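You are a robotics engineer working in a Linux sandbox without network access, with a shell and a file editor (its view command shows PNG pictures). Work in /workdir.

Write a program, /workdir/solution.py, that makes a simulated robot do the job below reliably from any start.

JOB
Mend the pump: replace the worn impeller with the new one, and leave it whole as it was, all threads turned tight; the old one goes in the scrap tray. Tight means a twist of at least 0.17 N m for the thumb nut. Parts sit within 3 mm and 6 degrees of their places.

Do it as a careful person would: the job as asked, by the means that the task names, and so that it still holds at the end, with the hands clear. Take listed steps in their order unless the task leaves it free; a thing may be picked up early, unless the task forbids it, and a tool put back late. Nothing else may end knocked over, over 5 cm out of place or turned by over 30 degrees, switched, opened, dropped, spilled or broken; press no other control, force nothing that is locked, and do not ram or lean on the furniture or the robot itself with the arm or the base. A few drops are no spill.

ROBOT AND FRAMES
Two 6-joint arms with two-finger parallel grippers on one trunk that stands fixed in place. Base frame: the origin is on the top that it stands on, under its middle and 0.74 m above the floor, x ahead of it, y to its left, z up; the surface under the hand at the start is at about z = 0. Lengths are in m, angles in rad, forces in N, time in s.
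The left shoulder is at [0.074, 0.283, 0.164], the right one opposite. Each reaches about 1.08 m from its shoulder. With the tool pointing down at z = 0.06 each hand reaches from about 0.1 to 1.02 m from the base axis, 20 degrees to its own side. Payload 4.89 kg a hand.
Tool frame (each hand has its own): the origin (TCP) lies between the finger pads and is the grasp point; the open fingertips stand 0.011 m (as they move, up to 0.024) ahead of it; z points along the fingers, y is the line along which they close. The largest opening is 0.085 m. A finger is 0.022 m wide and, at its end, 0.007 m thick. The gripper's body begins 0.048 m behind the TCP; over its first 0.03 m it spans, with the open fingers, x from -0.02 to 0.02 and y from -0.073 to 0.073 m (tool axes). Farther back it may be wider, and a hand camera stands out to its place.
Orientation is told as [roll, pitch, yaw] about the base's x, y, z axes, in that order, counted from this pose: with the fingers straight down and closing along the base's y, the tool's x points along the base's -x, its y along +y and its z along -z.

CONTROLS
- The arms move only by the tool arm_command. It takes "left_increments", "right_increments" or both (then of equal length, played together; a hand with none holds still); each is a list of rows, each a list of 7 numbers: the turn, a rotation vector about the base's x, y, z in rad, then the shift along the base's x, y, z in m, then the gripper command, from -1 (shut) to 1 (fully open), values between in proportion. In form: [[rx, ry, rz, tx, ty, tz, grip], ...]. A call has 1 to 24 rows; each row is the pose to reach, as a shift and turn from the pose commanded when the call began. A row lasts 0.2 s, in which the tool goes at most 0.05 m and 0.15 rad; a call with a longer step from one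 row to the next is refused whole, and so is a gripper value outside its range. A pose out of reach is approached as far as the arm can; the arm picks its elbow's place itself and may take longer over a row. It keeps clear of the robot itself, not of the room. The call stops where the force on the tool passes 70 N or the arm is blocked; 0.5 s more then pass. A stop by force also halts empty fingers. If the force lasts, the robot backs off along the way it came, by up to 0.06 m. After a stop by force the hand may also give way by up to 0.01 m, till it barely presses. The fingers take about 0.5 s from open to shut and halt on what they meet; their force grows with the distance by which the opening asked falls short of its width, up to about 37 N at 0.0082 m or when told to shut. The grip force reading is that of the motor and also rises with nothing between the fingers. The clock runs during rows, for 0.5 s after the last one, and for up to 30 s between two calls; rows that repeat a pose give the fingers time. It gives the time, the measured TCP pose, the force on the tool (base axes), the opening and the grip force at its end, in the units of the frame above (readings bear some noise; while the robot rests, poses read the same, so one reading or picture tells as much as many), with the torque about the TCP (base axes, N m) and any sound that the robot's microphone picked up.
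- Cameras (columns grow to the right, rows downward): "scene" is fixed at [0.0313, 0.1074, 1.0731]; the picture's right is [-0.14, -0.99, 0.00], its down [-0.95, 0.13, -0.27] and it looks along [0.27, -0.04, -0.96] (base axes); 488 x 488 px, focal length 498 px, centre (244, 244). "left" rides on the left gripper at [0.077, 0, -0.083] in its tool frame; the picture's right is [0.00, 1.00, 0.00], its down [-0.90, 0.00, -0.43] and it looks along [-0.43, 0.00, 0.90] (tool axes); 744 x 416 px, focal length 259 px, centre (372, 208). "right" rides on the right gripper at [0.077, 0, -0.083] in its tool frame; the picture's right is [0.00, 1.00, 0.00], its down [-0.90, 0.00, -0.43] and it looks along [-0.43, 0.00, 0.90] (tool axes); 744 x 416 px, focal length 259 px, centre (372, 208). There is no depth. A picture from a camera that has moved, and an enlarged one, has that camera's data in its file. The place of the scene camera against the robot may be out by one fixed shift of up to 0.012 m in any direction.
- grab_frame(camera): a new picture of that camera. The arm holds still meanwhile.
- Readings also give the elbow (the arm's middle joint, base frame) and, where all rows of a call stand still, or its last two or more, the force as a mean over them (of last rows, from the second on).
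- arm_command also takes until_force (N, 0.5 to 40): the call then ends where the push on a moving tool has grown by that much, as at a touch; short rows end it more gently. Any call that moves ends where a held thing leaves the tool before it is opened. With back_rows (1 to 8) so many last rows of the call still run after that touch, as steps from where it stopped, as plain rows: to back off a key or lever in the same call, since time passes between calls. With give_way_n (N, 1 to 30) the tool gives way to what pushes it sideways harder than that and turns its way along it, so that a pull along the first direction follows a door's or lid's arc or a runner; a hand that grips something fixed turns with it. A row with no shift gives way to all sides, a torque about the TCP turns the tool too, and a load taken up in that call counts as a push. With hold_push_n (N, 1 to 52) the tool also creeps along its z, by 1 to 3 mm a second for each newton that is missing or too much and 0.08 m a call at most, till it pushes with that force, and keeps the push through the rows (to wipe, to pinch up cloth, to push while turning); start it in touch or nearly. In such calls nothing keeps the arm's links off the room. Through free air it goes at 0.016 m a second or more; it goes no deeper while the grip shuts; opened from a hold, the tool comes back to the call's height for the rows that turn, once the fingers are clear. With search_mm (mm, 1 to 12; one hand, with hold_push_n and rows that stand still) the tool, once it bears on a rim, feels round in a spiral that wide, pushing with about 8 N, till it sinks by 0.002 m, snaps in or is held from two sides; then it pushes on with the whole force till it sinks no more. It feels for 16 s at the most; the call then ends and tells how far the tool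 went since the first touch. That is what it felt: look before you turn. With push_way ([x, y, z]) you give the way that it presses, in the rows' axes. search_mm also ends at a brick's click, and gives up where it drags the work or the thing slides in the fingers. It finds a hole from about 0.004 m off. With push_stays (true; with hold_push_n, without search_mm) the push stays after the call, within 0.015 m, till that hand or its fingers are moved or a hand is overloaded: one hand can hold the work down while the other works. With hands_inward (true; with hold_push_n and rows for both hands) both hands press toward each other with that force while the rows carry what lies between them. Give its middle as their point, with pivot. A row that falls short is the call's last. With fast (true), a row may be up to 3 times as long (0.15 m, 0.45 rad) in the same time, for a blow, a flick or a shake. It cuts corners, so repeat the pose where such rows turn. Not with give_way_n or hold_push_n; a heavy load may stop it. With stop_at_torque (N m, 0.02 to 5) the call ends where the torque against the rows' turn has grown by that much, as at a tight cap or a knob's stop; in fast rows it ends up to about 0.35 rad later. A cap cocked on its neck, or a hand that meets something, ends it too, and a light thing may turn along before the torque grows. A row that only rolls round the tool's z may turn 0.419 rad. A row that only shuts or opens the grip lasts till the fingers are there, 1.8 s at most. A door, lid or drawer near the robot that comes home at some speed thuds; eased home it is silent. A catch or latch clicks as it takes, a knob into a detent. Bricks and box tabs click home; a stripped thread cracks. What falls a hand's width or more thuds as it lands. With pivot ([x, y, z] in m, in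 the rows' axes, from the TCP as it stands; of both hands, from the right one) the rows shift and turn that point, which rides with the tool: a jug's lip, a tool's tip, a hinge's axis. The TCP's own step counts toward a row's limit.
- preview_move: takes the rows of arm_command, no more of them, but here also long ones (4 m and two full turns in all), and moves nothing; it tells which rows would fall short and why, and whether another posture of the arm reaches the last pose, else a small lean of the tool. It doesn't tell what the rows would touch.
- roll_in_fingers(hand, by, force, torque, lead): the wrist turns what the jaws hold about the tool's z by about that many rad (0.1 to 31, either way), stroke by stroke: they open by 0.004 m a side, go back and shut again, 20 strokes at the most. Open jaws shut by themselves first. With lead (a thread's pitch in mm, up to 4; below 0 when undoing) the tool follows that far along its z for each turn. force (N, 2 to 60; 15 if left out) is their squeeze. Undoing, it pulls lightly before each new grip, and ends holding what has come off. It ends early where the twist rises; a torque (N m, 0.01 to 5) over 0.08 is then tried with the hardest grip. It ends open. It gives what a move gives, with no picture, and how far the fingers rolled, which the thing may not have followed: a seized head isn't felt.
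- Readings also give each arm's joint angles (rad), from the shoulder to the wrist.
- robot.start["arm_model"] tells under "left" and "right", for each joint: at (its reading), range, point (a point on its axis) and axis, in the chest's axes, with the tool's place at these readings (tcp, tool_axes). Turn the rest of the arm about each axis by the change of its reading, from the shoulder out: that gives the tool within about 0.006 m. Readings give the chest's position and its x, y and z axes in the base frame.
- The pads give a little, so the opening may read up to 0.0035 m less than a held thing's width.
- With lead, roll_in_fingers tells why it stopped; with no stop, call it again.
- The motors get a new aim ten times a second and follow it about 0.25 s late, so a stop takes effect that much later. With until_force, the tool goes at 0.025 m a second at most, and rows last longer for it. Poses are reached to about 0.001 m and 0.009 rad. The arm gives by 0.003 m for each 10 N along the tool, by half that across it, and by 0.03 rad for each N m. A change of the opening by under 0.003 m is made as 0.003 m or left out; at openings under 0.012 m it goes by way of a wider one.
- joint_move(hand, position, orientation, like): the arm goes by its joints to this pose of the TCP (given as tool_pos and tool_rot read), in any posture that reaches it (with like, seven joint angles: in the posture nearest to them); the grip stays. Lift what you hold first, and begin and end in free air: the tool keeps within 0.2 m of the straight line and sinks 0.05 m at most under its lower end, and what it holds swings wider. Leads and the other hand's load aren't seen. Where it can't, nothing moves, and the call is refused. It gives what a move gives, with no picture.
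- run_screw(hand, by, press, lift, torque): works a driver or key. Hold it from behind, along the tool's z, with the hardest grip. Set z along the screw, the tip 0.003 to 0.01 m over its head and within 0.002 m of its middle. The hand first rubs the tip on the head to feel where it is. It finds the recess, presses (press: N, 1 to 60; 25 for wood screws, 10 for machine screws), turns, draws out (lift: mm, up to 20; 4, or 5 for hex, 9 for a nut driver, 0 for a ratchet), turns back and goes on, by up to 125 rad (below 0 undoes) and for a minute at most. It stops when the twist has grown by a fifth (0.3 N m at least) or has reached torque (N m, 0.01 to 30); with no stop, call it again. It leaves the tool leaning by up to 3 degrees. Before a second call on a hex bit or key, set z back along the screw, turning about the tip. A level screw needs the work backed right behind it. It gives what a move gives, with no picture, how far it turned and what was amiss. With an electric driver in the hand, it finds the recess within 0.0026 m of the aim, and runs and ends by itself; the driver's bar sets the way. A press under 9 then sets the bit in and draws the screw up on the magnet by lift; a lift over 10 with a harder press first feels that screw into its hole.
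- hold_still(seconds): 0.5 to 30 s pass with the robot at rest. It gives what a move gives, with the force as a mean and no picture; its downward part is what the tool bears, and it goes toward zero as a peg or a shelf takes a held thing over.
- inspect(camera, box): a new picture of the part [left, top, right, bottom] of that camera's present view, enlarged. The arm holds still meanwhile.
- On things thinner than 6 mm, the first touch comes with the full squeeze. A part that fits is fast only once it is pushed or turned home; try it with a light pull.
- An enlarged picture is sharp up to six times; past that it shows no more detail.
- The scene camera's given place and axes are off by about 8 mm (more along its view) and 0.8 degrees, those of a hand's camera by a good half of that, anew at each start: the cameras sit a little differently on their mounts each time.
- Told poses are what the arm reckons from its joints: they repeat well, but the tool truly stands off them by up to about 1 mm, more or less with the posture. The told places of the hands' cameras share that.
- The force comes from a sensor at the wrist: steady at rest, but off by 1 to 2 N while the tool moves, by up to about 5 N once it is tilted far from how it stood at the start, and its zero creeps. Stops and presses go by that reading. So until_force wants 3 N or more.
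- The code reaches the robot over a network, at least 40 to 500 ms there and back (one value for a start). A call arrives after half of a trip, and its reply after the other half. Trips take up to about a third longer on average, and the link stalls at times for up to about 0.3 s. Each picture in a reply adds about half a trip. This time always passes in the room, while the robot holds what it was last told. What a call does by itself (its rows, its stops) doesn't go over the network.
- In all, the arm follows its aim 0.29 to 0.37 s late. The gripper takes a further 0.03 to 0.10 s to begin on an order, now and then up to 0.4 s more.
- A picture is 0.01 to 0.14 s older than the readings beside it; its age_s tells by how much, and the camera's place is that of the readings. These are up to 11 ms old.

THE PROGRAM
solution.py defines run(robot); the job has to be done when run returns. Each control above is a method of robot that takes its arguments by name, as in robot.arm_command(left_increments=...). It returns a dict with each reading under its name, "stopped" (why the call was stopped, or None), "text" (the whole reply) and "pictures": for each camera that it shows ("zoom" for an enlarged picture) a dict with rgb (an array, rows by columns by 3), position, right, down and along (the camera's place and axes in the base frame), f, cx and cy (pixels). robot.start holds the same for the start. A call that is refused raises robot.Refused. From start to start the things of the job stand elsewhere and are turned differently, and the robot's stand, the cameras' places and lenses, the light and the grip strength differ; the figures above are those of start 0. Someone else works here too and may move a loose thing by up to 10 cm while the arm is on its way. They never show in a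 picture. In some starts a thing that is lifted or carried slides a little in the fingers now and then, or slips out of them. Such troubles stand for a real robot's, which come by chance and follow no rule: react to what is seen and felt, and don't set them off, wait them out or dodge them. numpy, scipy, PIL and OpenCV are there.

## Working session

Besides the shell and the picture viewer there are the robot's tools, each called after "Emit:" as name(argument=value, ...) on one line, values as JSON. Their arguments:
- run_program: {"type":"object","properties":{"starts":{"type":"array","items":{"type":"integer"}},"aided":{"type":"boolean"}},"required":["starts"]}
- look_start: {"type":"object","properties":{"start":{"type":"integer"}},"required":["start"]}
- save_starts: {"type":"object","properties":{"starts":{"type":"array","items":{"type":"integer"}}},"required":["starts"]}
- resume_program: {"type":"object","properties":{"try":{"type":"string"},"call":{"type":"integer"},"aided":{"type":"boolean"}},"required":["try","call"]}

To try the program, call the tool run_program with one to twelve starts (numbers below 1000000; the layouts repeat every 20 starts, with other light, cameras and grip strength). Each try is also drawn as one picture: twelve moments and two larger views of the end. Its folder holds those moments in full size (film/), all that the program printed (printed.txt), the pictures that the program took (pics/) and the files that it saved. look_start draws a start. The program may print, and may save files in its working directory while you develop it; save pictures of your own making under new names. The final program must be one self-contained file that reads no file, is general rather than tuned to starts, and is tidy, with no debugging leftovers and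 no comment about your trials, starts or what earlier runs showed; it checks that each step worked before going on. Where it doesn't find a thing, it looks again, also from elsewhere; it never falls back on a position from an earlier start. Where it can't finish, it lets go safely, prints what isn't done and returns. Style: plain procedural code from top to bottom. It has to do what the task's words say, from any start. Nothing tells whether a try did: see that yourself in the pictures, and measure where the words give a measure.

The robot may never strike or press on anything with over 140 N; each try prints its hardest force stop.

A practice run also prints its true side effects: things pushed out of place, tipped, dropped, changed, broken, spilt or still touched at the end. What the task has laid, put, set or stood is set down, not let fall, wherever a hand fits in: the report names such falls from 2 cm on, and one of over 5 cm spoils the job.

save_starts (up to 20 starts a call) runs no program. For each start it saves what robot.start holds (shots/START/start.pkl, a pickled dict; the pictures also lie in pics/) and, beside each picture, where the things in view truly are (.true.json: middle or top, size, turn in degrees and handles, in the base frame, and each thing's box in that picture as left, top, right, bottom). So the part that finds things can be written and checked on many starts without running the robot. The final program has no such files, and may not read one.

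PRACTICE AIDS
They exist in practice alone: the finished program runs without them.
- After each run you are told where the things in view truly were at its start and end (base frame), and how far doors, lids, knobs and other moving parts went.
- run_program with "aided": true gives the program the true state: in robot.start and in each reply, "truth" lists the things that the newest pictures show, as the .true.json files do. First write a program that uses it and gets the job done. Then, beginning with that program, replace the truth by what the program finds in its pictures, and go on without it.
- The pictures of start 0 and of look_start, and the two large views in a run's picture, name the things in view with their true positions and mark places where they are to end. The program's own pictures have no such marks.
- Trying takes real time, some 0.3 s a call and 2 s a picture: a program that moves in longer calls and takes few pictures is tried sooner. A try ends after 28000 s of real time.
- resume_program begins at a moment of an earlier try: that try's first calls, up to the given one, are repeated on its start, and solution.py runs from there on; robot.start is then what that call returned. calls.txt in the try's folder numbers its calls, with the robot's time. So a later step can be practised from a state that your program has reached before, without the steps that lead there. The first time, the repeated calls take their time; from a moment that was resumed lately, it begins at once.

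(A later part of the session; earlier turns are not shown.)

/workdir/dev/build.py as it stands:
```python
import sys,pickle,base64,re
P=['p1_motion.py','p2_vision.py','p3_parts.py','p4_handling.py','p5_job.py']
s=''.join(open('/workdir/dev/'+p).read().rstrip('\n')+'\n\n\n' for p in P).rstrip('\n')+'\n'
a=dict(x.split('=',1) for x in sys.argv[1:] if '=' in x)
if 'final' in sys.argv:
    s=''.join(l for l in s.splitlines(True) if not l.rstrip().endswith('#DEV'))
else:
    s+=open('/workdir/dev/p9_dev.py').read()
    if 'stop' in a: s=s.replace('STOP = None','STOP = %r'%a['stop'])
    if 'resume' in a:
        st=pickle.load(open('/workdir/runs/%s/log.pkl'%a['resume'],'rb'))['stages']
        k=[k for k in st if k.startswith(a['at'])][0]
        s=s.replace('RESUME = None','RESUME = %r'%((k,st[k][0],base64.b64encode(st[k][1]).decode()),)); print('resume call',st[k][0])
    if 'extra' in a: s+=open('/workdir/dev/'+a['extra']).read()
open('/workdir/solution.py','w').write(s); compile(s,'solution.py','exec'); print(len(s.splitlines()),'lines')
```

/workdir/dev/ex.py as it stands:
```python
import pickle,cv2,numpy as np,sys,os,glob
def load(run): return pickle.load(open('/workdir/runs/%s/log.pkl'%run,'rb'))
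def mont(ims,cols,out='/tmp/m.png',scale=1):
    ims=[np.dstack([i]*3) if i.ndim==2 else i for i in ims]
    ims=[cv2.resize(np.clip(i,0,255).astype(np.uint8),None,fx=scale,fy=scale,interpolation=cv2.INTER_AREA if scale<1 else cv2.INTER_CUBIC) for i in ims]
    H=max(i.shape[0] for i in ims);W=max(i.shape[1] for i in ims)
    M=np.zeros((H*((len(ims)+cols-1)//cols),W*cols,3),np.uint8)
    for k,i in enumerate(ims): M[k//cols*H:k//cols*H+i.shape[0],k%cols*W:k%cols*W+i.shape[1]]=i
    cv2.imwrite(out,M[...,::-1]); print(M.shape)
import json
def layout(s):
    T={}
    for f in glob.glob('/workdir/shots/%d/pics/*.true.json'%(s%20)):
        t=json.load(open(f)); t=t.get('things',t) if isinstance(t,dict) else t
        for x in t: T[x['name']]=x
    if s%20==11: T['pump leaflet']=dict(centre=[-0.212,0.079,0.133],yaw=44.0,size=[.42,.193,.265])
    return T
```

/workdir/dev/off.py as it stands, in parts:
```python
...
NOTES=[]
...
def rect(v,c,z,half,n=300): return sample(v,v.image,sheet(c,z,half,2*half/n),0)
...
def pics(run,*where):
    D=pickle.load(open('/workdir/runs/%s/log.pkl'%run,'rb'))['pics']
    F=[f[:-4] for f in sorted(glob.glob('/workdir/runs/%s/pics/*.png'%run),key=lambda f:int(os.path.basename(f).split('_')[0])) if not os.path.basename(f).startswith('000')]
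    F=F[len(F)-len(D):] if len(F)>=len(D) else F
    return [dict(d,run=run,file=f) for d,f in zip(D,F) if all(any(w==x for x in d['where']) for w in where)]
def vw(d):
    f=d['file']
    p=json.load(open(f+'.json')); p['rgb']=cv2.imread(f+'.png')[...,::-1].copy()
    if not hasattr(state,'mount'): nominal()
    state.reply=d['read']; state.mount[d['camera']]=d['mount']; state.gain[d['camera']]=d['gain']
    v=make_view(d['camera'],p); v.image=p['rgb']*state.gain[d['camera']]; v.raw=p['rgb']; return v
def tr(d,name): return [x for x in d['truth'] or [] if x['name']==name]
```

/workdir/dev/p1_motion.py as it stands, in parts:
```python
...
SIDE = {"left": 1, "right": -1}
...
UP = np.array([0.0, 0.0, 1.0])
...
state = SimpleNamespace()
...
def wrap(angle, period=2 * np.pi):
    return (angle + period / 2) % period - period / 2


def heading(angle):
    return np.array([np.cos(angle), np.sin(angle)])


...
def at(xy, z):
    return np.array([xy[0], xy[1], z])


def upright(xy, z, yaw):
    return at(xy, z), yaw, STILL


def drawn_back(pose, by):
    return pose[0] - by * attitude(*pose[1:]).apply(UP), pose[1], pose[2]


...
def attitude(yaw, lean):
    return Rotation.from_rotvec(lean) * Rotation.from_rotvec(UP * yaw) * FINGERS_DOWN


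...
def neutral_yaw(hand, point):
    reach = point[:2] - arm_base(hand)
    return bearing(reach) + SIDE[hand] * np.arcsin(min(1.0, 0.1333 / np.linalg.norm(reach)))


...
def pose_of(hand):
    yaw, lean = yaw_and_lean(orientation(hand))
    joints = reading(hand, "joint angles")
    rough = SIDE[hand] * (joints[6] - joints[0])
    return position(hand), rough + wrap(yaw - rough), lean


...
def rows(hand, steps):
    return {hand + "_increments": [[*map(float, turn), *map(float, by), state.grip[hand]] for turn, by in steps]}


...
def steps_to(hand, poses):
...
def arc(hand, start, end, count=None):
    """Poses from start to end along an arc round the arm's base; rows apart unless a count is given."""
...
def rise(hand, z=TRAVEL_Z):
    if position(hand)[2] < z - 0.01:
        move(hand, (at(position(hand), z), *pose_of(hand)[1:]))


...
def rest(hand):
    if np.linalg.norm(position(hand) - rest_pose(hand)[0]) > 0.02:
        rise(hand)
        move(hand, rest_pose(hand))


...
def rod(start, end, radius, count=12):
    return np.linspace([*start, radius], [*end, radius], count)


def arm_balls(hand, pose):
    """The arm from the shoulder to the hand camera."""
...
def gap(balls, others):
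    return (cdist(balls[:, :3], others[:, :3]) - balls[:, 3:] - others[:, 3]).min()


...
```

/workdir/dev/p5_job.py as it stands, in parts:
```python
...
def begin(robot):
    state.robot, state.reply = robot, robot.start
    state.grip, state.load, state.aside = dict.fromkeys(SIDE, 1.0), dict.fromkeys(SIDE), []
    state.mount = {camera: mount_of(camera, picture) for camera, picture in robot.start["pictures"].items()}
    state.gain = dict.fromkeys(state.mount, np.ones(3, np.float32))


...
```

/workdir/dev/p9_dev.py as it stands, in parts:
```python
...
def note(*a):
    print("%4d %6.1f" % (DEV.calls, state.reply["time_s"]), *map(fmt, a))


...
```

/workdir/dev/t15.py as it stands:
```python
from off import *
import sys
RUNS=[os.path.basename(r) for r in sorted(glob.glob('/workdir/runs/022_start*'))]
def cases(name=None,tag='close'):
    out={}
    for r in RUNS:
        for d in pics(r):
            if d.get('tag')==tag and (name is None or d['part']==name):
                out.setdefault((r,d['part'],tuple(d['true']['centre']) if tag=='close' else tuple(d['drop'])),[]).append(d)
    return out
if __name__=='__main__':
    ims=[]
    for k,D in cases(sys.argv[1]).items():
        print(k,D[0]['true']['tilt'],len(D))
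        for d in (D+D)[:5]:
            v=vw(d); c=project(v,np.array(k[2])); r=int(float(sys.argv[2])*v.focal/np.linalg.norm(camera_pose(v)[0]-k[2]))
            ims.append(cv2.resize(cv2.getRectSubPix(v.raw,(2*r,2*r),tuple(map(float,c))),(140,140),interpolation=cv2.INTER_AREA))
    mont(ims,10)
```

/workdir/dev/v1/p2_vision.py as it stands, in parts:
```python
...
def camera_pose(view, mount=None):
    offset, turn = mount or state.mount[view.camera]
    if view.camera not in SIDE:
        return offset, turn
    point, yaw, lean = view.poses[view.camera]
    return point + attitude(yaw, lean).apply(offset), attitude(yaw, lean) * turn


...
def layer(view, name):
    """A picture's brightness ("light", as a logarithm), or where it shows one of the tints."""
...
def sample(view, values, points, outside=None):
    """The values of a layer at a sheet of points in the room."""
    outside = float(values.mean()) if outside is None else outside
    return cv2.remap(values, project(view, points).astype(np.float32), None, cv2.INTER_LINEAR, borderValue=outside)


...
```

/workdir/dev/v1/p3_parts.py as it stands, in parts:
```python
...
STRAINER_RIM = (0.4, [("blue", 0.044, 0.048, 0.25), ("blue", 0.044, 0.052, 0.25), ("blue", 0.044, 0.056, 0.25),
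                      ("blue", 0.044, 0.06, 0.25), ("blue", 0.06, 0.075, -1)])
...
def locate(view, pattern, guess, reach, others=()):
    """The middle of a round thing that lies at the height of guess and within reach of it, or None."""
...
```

View /tmp/m.png

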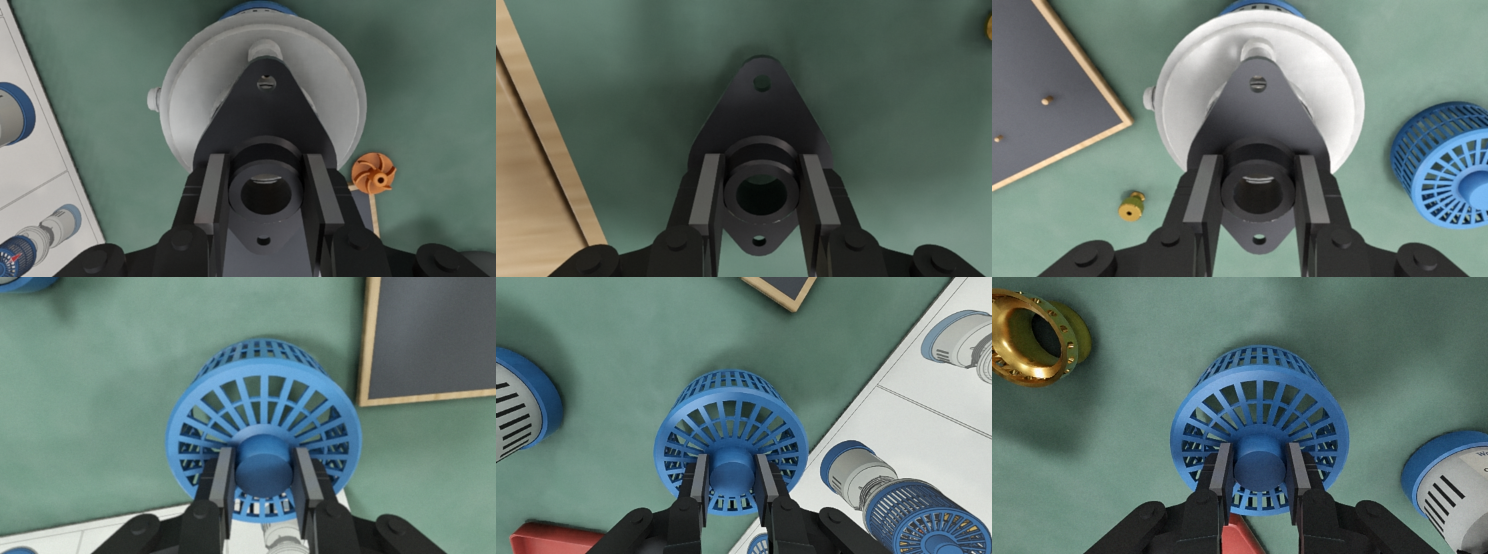

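```bash
cd /workdir/dev; python3 - <<'E'
from off import *
ST=(0.3,[("light",0,0.0012,0.7),("light",0,0.0022,0.3),("light",0.0035,0.006,-1)])
ims=[]
for r,n in (('020_start3',14),('020_start7',2)):
    D=[d for d in pics(r,'start_thread','pinpoint') if 'measure_pump' not in d['where']]
    for d in D[:n]:
        v=vw(d); c=camera_pose(v)[0]; g=at(c[:2]+0.005*heading(v.poses[d['camera']][1]),0.166)
        p=locate(v,ST,g,0.008); im=rect(v,p,0.166,0.006,180); ims.append(im)
mont(ims,8)
for r in sorted(glob.glob('/workdir/runs/020_start*')):
    r=os.path.basename(r)
    for d in pics(r,'peek'):
        if d['part']!='strainer': continue
        v=vw(d); h=d['camera']; P,yaw,_=v.poses[h]; T=tr(d,'pump strainer')
        m=locate(v,STRAINER_RIM,P-0.029*UP,0.006)
        ang=yaw+np.pi+np.linspace(-np.pi/2,np.pi/2,360,endpoint=False)
        out=[]
        for lay in ('blue','light'):
            ring=sample(v,layer(v,lay),(P-0.029*UP)+np.linspace(.036,.042,6)[:,None,None]*np.c_[heading(ang).T,0*ang]).mean(0)
            F=[(ring-ring.mean())@np.exp(1j*n*ang)/360 for n in range(16,33)]
            n=16+np.argmax(np.abs(F)); out+=[int(n),round(abs(F[8]),2),round(np.degrees(wrap(np.angle(F[8])/24-np.radians(T[0]['yaw']),np.pi/12)),1)]
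        print(r,round(NOTES[-1][2],2),np.round(Rotation.from_rotvec(-UP*yaw).apply(m-P)*1000,1),np.array(out).tolist())
E
```

```text
(362, 1448, 3)
020_start1 0.64 [ -1.    0.3 -29. ] [24.0, 0.27, -0.4, 23.0, 0.24, -0.3]
020_start1 0.64 [ -1.   -0.1 -29. ] [24.0, 0.27, 0.1, 23.0, 0.17, 0.1]
020_start10 0.65 [ -0.1  -0.6 -29. ] [24.0, 0.28, 0.3, 24.0, 0.2, 0.8]
020_start10 0.62 [ -0.2  -0.4 -29. ] [24.0, 0.28, 0.2, 24.0, 0.18, 0.4]
020_start15 0.5 [ -1.6   0.1 -29. ] [24.0, 0.26, 0.3, 24.0, 0.21, 0.3]
020_start15 0.46 [ -1.6   0.4 -29. ] [24.0, 0.27, 0.1, 24.0, 0.2, 0.2]
020_start19 0.56 [ -0.3  -0.9 -29. ] [24.0, 0.24, 0.6, 24.0, 0.23, 0.7]
020_start19 0.56 [  0.6  -0.1 -29. ] [24.0, 0.27, 0.3, 24.0, 0.2, 0.5]
020_start2 0.56 [ -1.6  -0.1 -29. ] [25.0, 0.26, -0.3, 24.0, 0.22, -0.1]
020_start2 0.53 [ -0.3   0.  -29. ] [24.0, 0.28, -0.3, 24.0, 0.23, -0.1]
020_start3 0.57 [ -0.1  -0.4 -29. ] [23.0, 0.24, 0.5, 23.0, 0.2, 0.5]
020_start3 0.58 [  0.1  -0.4 -29. ] [23.0, 0.21, 0.4, 23.0, 0.17, 0.5]
020_start7 0.64 [  0.3   0.5 -29. ] [24.0, 0.26, -0.9, 23.0, 0.19, -1.2]
020_start7 0.6 [  0.5   0.4 -29. ] [23.0, 0.24, -1.1, 23.0, 0.16, -1.1]
```

View /tmp/m.png

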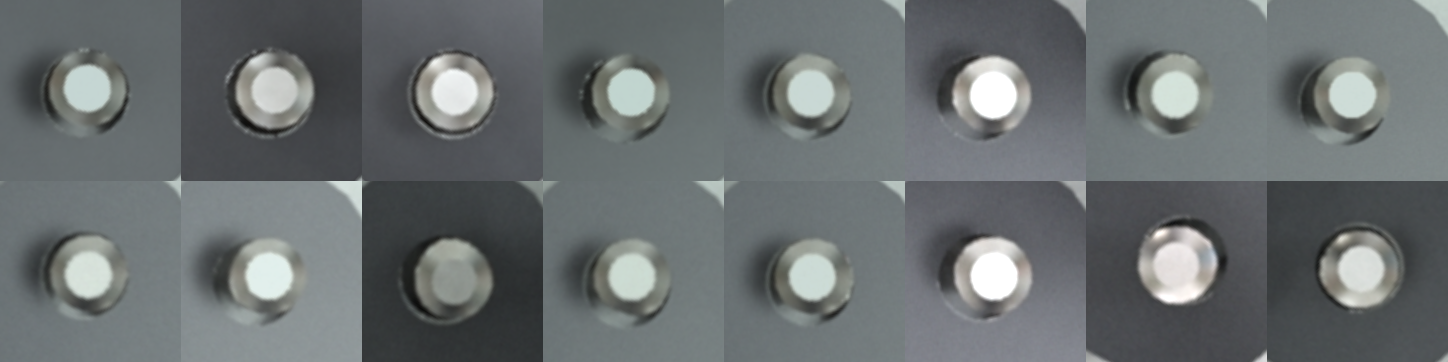

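```bash
cd /workdir/runs; grep -h "LANDED\|LOST" 022_start*/notes.txt | awk '{$1="";$2="";print}' | sort | cut -c1-110; cd ../dev; python3 t15.py nut 0.025 | tail -1
```

```text
  LANDED cover (0.187 0.068 0.183) -108 4 (0.171 0.196) dist 0.1961
  LANDED cover (0.204 0.05 0.184) -120 0 (0.175 0.193) dist 0.4014
  LANDED cover (0.341 0.03 0.159) -77 0 (0.15 0.168) dist 0.003176
  LANDED cover (0.345 -0.062 0.009) -104 0 (0 0.018) dist 0.06626
  LANDED cover (0.412 -0.173 0.013) -123 180 (0.004 0.022) dist 0.1723
  LANDED cover (0.426 0.501 0.014) 151 7 (-0.001 0.03) dist 0.3612
  LANDED cover (0.814 -0.038 0.009) -108 180 (0 0.018) dist 0.2673
  LANDED new impeller (0.302 -0.158 0.012) -15 0 (0 0.024) dist 0.08503
  LANDED new impeller (0.749 -0.243 0.012) -174 0 (0 0.024) dist 0.05864
  LANDED new impeller (1.169 0.385 -0.722) -8 0 (-0.734 -0.71) dist 0.7722
  LANDED nut (0.087 -0.017 0.011) 159 90 (-0.003 0.025) dist 0.2232
  LANDED nut (0.309 0.009 0.013) -74 0 (0 0.026) dist 0.05838
  LANDED nut (0.312 -0.189 0.011) -162 90 (-0.003 0.025) dist 0.09723
  LANDED nut (0.331 -0.104 0.012) -146 90 (0 0.023) dist 0.118
  LANDED nut (0.334 0.14 0.013) -82 0 (0 0.026) dist 0.05089
  LANDED nut (0.426 -0.059 0.011) 38 90 (-0.003 0.025) dist 0.2729
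  LANDED nut (0.465 -0.174 0.013) 179 0 (0 0.026) dist 0.02014
  LANDED nut (0.495 -0.21 0.011) -128 76 (-0.008 0.03) dist 0.04576
  LANDED nut (0.704 -0.179 0.013) -168 180 (0 0.026) dist 0.08246
  LANDED strainer (0.128 -0.015 0.036) -94 180 (0 0.072) dist 0.2525
  LANDED strainer (0.191 0.03 0.036) -67 0 (0 0.072) dist 0.1103
  LANDED strainer (0.278 0.018 0.136) -49 78 (0.067 0.205) dist 0.1532
  LANDED strainer (0.284 0.016 0.134) -127 86 (0.077 0.19) dist 0.1289
  LANDED strainer (0.312 -0.091 0.038) 115 172 (-0.008 0.083) dist 0.08536
  LANDED strainer (0.322 0.017 0.168) -102 0 (0.132 0.204) dist 0.1714
  LANDED strainer (0.35 0.131 0.036) -123 0 (0 0.072) dist 0.01965
  LANDED strainer (0.372 0.287 0.036) 5 180 (0 0.072) dist 0.3069
  LANDED strainer (0.43 0.209 0.036) 23 180 (0 0.072) dist 0.1296
  LANDED strainer (0.435 0.063 0.06) 169 37 (-0.006 0.126) dist 0.07957
  LANDED strainer (0.501 -0.002 0.036) -52 0 (0 0.072) dist 0.03939
  LANDED strainer (0.909 -0.321 0.036) 174 180 (0 0.072) dist 0.6798
  LANDED worn impeller (0.082 0.296 0.012) -109 0 (0 0.024) dist 0.2124
  LANDED worn impeller (0.179 -0.075 0.149) 79 0 (0.137 0.161) dist 0.001565
  LANDED worn impeller (0.242 0.002 0.149) -120 0 (0.137 0.161) dist 0.0005657
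  LANDED worn impeller (0.645 -0.057 0.149) 158 0 (0.137 0.161) dist 0.001118
  LOST new impeller
  LOST nut
  LOST nut
  LOST nut
  LOST nut
  LOST nut
  LOST worn impeller
  LOST worn impeller
(700, 1400, 3)
```

View /tmp/m.png

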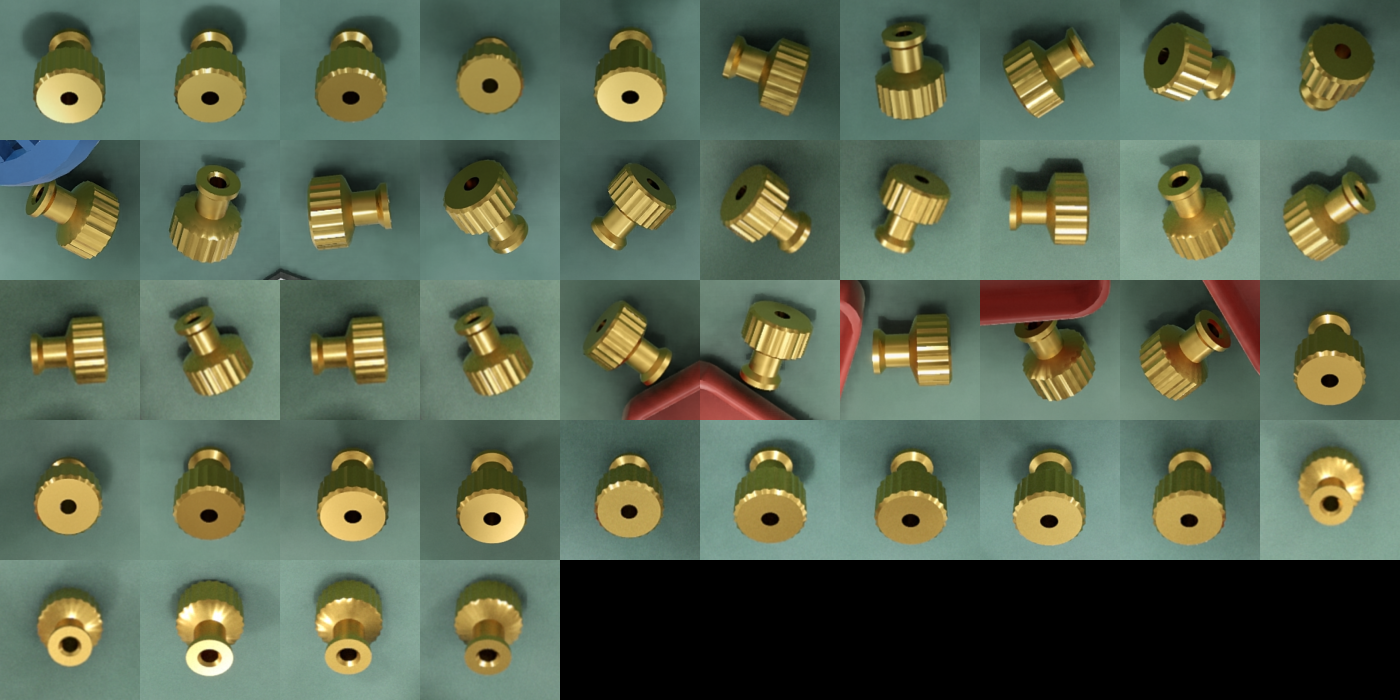

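```bash
cd /workdir/dev; cat > x3.py <<'E'

def pv(hand,*poses):
    path = [pose_of(hand)]
    for pose in poses:
        path += arc(hand, path[-1], pose, min(6, 24 // len(poses)))
    t=state.robot.r.preview_move(**rows(hand, steps_to(hand, path[1:])))["text"]
    return "ok" if "would fall short" not in t else t[:150].replace("\n"," ")
def plain_run(robot):
    begin(robot)
    for hand in SIDE: rise(hand,0.5)
    for hand in SIDE: rest(hand)
    for hand in SIDE:
      for z in (0.22,0.38):
        for xy in ((0.142,0.089),(0.11,0.07),(0.08,0.05),(0.05,0.03),(0.0,0.0),(0.1,0)):
            xy=np.array(xy); out=[]
            for t in (-2.4,-1.2,0,1.2,2.4):
                p=upright(xy,z,neutral_yaw(hand,xy)+t)
                out.append("%s %.3f"%(pv(hand,p)[:2],gap(arm_balls(hand,p),rod(UP*.02,UP*.5,.04))))
            note(hand,z,xy,out)
    note(pv("left",upright((0,0),0.3,neutral_yaw("left",np.zeros(2)))))
    for hand in SIDE:
        for phi in (0.78,1.57):
            for psi in np.arange(12)*np.pi/6:
                out=[]
                for cam in (0,np.pi):
                    lean=np.cross(UP,at(heading(psi),0))*phi   # wrist towards psi
                    P=np.array([0.5,0,0.35]); R=attitude(psi+np.pi+cam,lean)
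                    n=neutral_yaw(hand,P-0.242*R.apply(UP))
                    p=(P,n+wrap(psi+np.pi+cam-n),lean)
                    t=pv(hand,drawn_back(p,0.1),p); out.append("%s tw %.1f camz %.2f"%(t[:2] if t=="ok" else t[30:110],p[1]-n,R.apply([1,0,0])[2]))
                note(hand,phi,np.degrees(psi),out)
E
python3 build.py extra=x3.py
```

```text
1489 lines
```

Emit:
run_program(starts=[2], aided=true)

```text
start 2: the program ran to its end; ended at 29 s after 221 calls; force stops 0; side effects: none; picture: runs/023_start2/film.png
truly, at the start (base frame, m): roof cooler pump middle [0.148, 0.085, 0.083], turned -124.0 degrees; new impeller middle [0.268, 0.343, 0.021], turned 88.0 degrees; pump cover middle [0.142, 0.089, 0.159], turned -124.0 degrees; thumb nut middle [0.163, 0.119, 0.167], turned -124.0 degrees; thumb nut middle [0.122, 0.059, 0.167], turned -124.0 degrees; pump strainer middle [0.142, 0.089, 0.167], turned -124.0 degrees; scrap top [0.348, -0.221, 0.004], turned -89.0 degrees; pump leaflet middle [0.559, 0.145, 0.133], turned -85.0 degrees; scrap tray middle [0.348, -0.221, 0.011], turned -89.0 degrees
truly, at the end (base frame, m): roof cooler pump middle [0.148, 0.085, 0.083], turned -124.0 degrees; new impeller middle [0.268, 0.343, 0.021], turned 88.0 degrees; pump cover middle [0.142, 0.089, 0.159], turned -124.0 degrees; thumb nut middle [0.163, 0.119, 0.167], turned -124.0 degrees; thumb nut middle [0.122, 0.059, 0.167], turned -124.0 degrees; pump strainer middle [0.142, 0.089, 0.167], turned -124.0 degrees; scrap top [0.348, -0.221, 0.004], turned -89.0 degrees
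END 4 8.2
```

```bash
cd /workdir/runs; grep -v "preview" 023_start2/notes.txt | cut -c12-230
```

```text
 left 0.22 [0.142 0.089] (ok 0.079 ok 0.083 ok 0.068 ok 0.014 ok 0.048)
 left 0.22 [0.11 0.07] (ok 0.039 ok 0.046 ok 0.031 ok -0.018 ok 0.007)
 left 0.22 [0.08 0.05] (ok 0.002 ok 0.010 ok -0.005 ok -0.039 ok -0.025)
 left 0.22 [0.05 0.03] (ok -0.034 ok -0.026 ok -0.040 ok -0.036 ok -0.035)
 left 0.22 [0. 0.] (le -0.079 le -0.079 le -0.079 le -0.079 le -0.079)
 left 0.22 [0.1 0. ] (ok 0.007 ok 0.007 ok 0.004 ok -0.051 ok 0.003)
 left 0.38 [0.142 0.089] (ok 0.080 ok 0.083 ok 0.069 ok 0.015 ok 0.049)
 left 0.38 [0.11 0.07] (ok 0.041 ok 0.046 ok 0.033 ok -0.016 ok 0.009)
 left 0.38 [0.08 0.05] (ok 0.005 ok 0.010 ok -0.002 ok -0.036 ok -0.023)
 left 0.38 [0.05 0.03] (ok -0.028 ok -0.026 ok -0.033 ok -0.033 ok -0.032)
 left 0.38 [0. 0.] (ok -0.077 ok -0.077 le -0.077 le -0.077 ok -0.077)
 left 0.38 [0.1 0. ] (ok 0.015 ok 0.014 ok 0.007 ok -0.047 ok 0.005)
 right 0.22 [0.142 0.089] (ok 0.016 ok 0.016 ok 0.016 ok 0.016 ok 0.016)
 right 0.22 [0.11 0.07] (ok -0.008 ok -0.009 ok -0.008 ok -0.008 ok -0.008)
 right 0.22 [0.08 0.05] (ok -0.025 ok -0.039 ok -0.026 ok -0.025 ok -0.025)
 right 0.22 [0.05 0.03] (ok -0.044 ri -0.044 ok -0.044 ok -0.044 ok -0.044)
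 right 0.22 [0. 0.] (ri -0.079 ri -0.079 ri -0.079 ri -0.079 ri -0.079)
 right 0.22 [0.1 0. ] (ok 0.003 ok -0.051 ok 0.004 ok 0.007 ok 0.007)
 right 0.38 [0.142 0.089] (ok 0.070 ok 0.028 ok 0.027 ok 0.070 ok 0.074)
 right 0.38 [0.11 0.07] (ok 0.033 ok -0.007 ok -0.003 ok 0.034 ok 0.046)
 right 0.38 [0.08 0.05] (ok -0.002 ok -0.036 ok -0.024 ok -0.000 ok 0.010)
 right 0.38 [0.05 0.03] (ok -0.034 ok -0.039 ok -0.026 ok -0.031 ok -0.026)
 right 0.38 [0. 0.] (ok -0.077 ri -0.077 ri -0.077 ok -0.077 ok -0.077)
 right 0.38 [0.1 0. ] (ok 0.005 ok -0.047 ok 0.007 ok 0.014 ok 0.015)
 left hand would fall short: row 6 (row 6: the arm would meet the robot's body; short by 0.035 m and 0.087 rad; no clear posture reaches the last pose 
 left 0.78 0 (w 5, 6, 7, 8, 9 (row 5: joint 3 at its end (1 is at the shoulder); short by 0.04 tw -2.7 camz -0.70 w 5, 6, 7, 8, 9 (row 5: joint 3 at its end (1 is at the shoulder); short by 0.05 tw 0.4 camz 0.70)
 left 0.78 30 (ok tw -2.3 camz -0.70 ok tw 0.8 camz 0.70)
 left 0.78 60 (ok tw -1.8 camz -0.70 ok tw 1.3 camz 0.70)
 left 0.78 90 (ok tw -1.3 camz -0.70 ok tw 1.8 camz 0.70)
 left 0.78 120 (ok tw -0.7 camz -0.70 ok tw 2.4 camz 0.70)
 left 0.78 150 (ok tw 0.0 camz -0.70 w 6, 7, 8, 9, 10, 11, 12 (row 6: joint 6 at its end (1 is at the shoulder); shor tw -3.1 camz 0.70)
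 left 0.78 180 (ok tw 0.7 camz -0.70 ok tw -2.4 camz 0.70)
 left 0.78 210 (ok tw 1.3 camz -0.70 ok tw -1.8 camz 0.70)
 left 0.78 240 (ok tw 1.9 camz -0.70 ok tw -1.3 camz 0.70)
 left 0.78 270 (w 6, 7, 8 (row 6: joint 3 at its end (1 is at the shoulder); short by 0.063 m an tw 2.3 camz -0.70 w 6, 7, 8 (row 6: joint 3 at its end (1 is at the shoulder); short by 0.071 m an tw -0.8 camz 0.70)
 left 0.78 300 (w 5, 6, 7, 8, 9, 10, 11 (row 5: joint 3 at its end (1 is at the shoulder); short tw 2.7 camz -0.70 w 5, 6, 7, 8, 9, 10, 11 (row 5: joint 3 at its end (1 is at the shoulder); short tw -0.4 camz 0.70)
 left 0.78 330 (w 5, 6, 7, 8, 9, 10, 11, 12 (row 5: joint 3 at its end (1 is at the shoulder); s tw -3.1 camz -0.70 w 5, 6, 7, 8, 9, 10, 11 (row 5: joint 3 at its end (1 is at the shoulder); short tw 0.0 camz 0.70)
 left 1.57 0 (w 4, 5, 6, 7, 8, 9, 10, 11, 12 (row 4: joint 3 at its end (1 is at the shoulder) tw -2.8 camz -1.00 w 4, 5, 6, 7, 8, 9, 10, 11, 12 (row 4: joint 3 at its end (1 is at the shoulder) tw 0.4 camz 1.00)
 left 1.57 30 (w 6, 7, 8, 9, 10, 11, 12 (row 6: joint 6 at its end (1 is at the shoulder); shor tw -2.4 camz -1.00 ok tw 0.8 camz 1.00)
 left 1.57 60 (ok tw -2.0 camz -1.00 ok tw 1.2 camz 1.00)
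 left 1.57 90 (ok tw -1.5 camz -1.00 ok tw 1.7 camz 1.00)
 left 1.57 120 (ok tw -0.8 camz -1.00 w 7, 8, 9, 10, 11, 12 (row 7: joint 6 at its end (1 is at the shoulder); short b tw 2.3 camz 1.00)
 left 1.57 150 (ok tw 0.0 camz -1.00 w 6, 7, 8, 9, 10, 11, 12 (row 6: joint 6 at its end (1 is at the shoulder); shor tw -3.1 camz 1.00)
 left 1.57 180 (ok tw 0.8 camz -1.00 w 7, 8, 9, 10, 11, 12 (row 7: joint 6 at its end (1 is at the shoulder); short b tw -2.3 camz 1.00)
 left 1.57 210 (w 5, 6, 7, 8, 9, 10, 11, 12 (row 5: the arm would meet the robot's body; short b tw 1.5 camz -1.00 w 5, 6, 7, 8, 9, 10, 11, 12 (row 5: the arm would meet the robot's body; short b tw -1.7 camz 1.00)
 left 1.57 240 (ok tw 2.0 camz -1.00 ok tw -1.2 camz 1.00)
 left 1.57 270 (w 5, 6, 7, 8, 9, 10, 11, 12 (row 5: joint 3 at its end (1 is at the shoulder); s tw 2.4 camz -1.00 w 5, 6, 7, 8, 9, 10, 11, 12 (row 5: joint 3 at its end (1 is at the shoulder); s tw -0.8 camz 1.00)
 left 1.57 300 (w 4, 5, 6, 7, 8, 9, 10, 11, 12 (row 4: joint 3 at its end (1 is at the shoulder) tw 2.8 camz -1.00 w 4, 5, 6, 7, 8, 9, 10, 11, 12 (row 4: joint 3 at its end (1 is at the shoulder) tw -0.4 camz 1.00)
 left 1.57 330 (w 4, 5, 6, 7, 8, 9, 10, 11, 12 (row 4: joint 3 at its end (1 is at the shoulder) tw -3.1 camz -1.00 w 4, 5, 6, 7, 8, 9, 10, 11, 12 (row 4: joint 3 at its end (1 is at the shoulder) tw 0.0 camz 1.00)
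 right 0.78 0 (ow 5, 6, 7, 8, 9 (row 5: joint 3 at its end (1 is at the shoulder); short by 0.0 tw 2.7 camz -0.70 ow 5, 6, 7, 8, 9 (row 5: joint 3 at its end (1 is at the shoulder); short by 0.0 tw -0.4 camz 0.70)
 right 0.78 30 (ow 5, 6, 7, 8, 9, 10, 11, 12 (row 5: joint 3 at its end (1 is at the shoulder);  tw 3.1 camz -0.70 ow 5, 6, 7, 8, 9, 10, 11 (row 5: joint 3 at its end (1 is at the shoulder); shor tw -0.0 camz 0.70)
 right 0.78 60 (ow 5, 6, 7, 8, 9, 10, 11 (row 5: joint 3 at its end (1 is at the shoulder); shor tw -2.7 camz -0.70 ow 5, 6, 7, 8, 9, 10, 11 (row 5: joint 3 at its end (1 is at the shoulder); shor tw 0.4 camz 0.70)
 right 0.78 90 (ow 6, 7, 8 (row 6: joint 3 at its end (1 is at the shoulder); short by 0.066 m a tw -2.3 camz -0.70 ow 6, 7, 8 (row 6: joint 3 at its end (1 is at the shoulder); short by 0.069 m a tw 0.8 camz 0.70)
 right 0.78 120 (ok tw -1.9 camz -0.70 ok tw 1.3 camz 0.70)
 right 0.78 150 (ok tw -1.3 camz -0.70 ok tw 1.8 camz 0.70)
 right 0.78 180 (ok tw -0.7 camz -0.70 ok tw 2.4 camz 0.70)
 right 0.78 210 (ok tw -0.0 camz -0.70 ow 6, 7, 8, 9, 10, 11, 12 (row 6: joint 6 at its end (1 is at the shoulder); sho tw 3.1 camz 0.70)
 right 0.78 240 (ok tw 0.7 camz -0.70 ok tw -2.4 camz 0.70)
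 right 0.78 270 (ok tw 1.3 camz -0.70 ok tw -1.8 camz 0.70)
 right 0.78 300 (ok tw 1.8 camz -0.70 ok tw -1.3 camz 0.70)
 right 0.78 330 (ok tw 2.3 camz -0.70 ok tw -0.8 camz 0.70)
 right 1.57 0 (ow 4, 5, 6, 7, 8, 9, 10, 11, 12 (row 4: joint 3 at its end (1 is at the shoulder tw 2.8 camz -1.00 ow 4, 5, 6, 7, 8, 9, 10, 11, 12 (row 4: joint 3 at its end (1 is at the shoulder tw -0.4 camz 1.00)
 right 1.57 30 (ow 4, 5, 6, 7, 8, 9, 10, 11, 12 (row 4: joint 3 at its end (1 is at the shoulder tw 3.1 camz -1.00 ow 4, 5, 6, 7, 8, 9, 10, 11, 12 (row 4: joint 3 at its end (1 is at the shoulder tw -0.0 camz 1.00)
 right 1.57 60 (ow 4, 5, 6, 7, 8, 9, 10, 11, 12 (row 4: joint 3 at its end (1 is at the shoulder tw -2.8 camz -1.00 ow 4, 5, 6, 7, 8, 9, 10, 11, 12 (row 4: joint 3 at its end (1 is at the shoulder tw 0.4 camz 1.00)
 right 1.57 90 (ow 5, 6, 7, 8, 9, 10, 11, 12 (row 5: joint 3 at its end (1 is at the shoulder);  tw -2.4 camz -1.00 ow 5, 6, 7, 8, 9, 10, 11, 12 (row 5: joint 3 at its end (1 is at the shoulder);  tw 0.8 camz 1.00)
 right 1.57 120 (ok tw -2.0 camz -1.00 ok tw 1.2 camz 1.00)
 right 1.57 150 (ow 5, 6, 7, 8, 9, 10, 11, 12 (row 5: the arm would meet the robot's body; short  tw -1.5 camz -1.00 ow 5, 6, 7, 8, 9, 10, 11, 12 (row 5: the arm would meet the robot's body; short  tw 1.7 camz 1.00)
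 right 1.57 180 (ok tw -0.8 camz -1.00 ow 9, 10, 11, 12 (row 9: joint 6 at its end (1 is at the shoulder); short by 0.0 tw 2.3 camz 1.00)
 right 1.57 210 (ok tw -0.0 camz -1.00 ow 6, 7, 8, 9, 10, 11, 12 (row 6: joint 6 at its end (1 is at the shoulder); sho tw 3.1 camz 1.00)
 right 1.57 240 (ok tw 0.8 camz -1.00 ow 9, 10, 11, 12 (row 9: joint 6 at its end (1 is at the shoulder); short by 0.0 tw -2.3 camz 1.00)
 right 1.57 270 (ok tw 1.5 camz -1.00 ok tw -1.7 camz 1.00)
 right 1.57 300 (ok tw 2.0 camz -1.00 ok tw -1.2 camz 1.00)
 right 1.57 330 (ow 6, 7, 8, 9, 10, 11, 12 (row 6: joint 6 at its end (1 is at the shoulder); sho tw 2.4 camz -1.00 ok tw -0.8 camz 1.00)
```

```bash
cd /workdir; ls runs/023_start2/film; python3 -c "
import cv2,glob
im=cv2.imread('runs/023_start2/film.png'); print(im.shape); h=im.shape[0]; cv2.imwrite('/tmp/m.png',im[int(h*0.55):])"
```

```text
00_0s.png
01_5s.png
02_5s.png
03_10s.png
04_10s.png
05_15s.png
06_15s.png
07_20s.png
08_20s.png
09_25s.png
10_25s.png
11_29s.png
(1000, 1280, 3)
```

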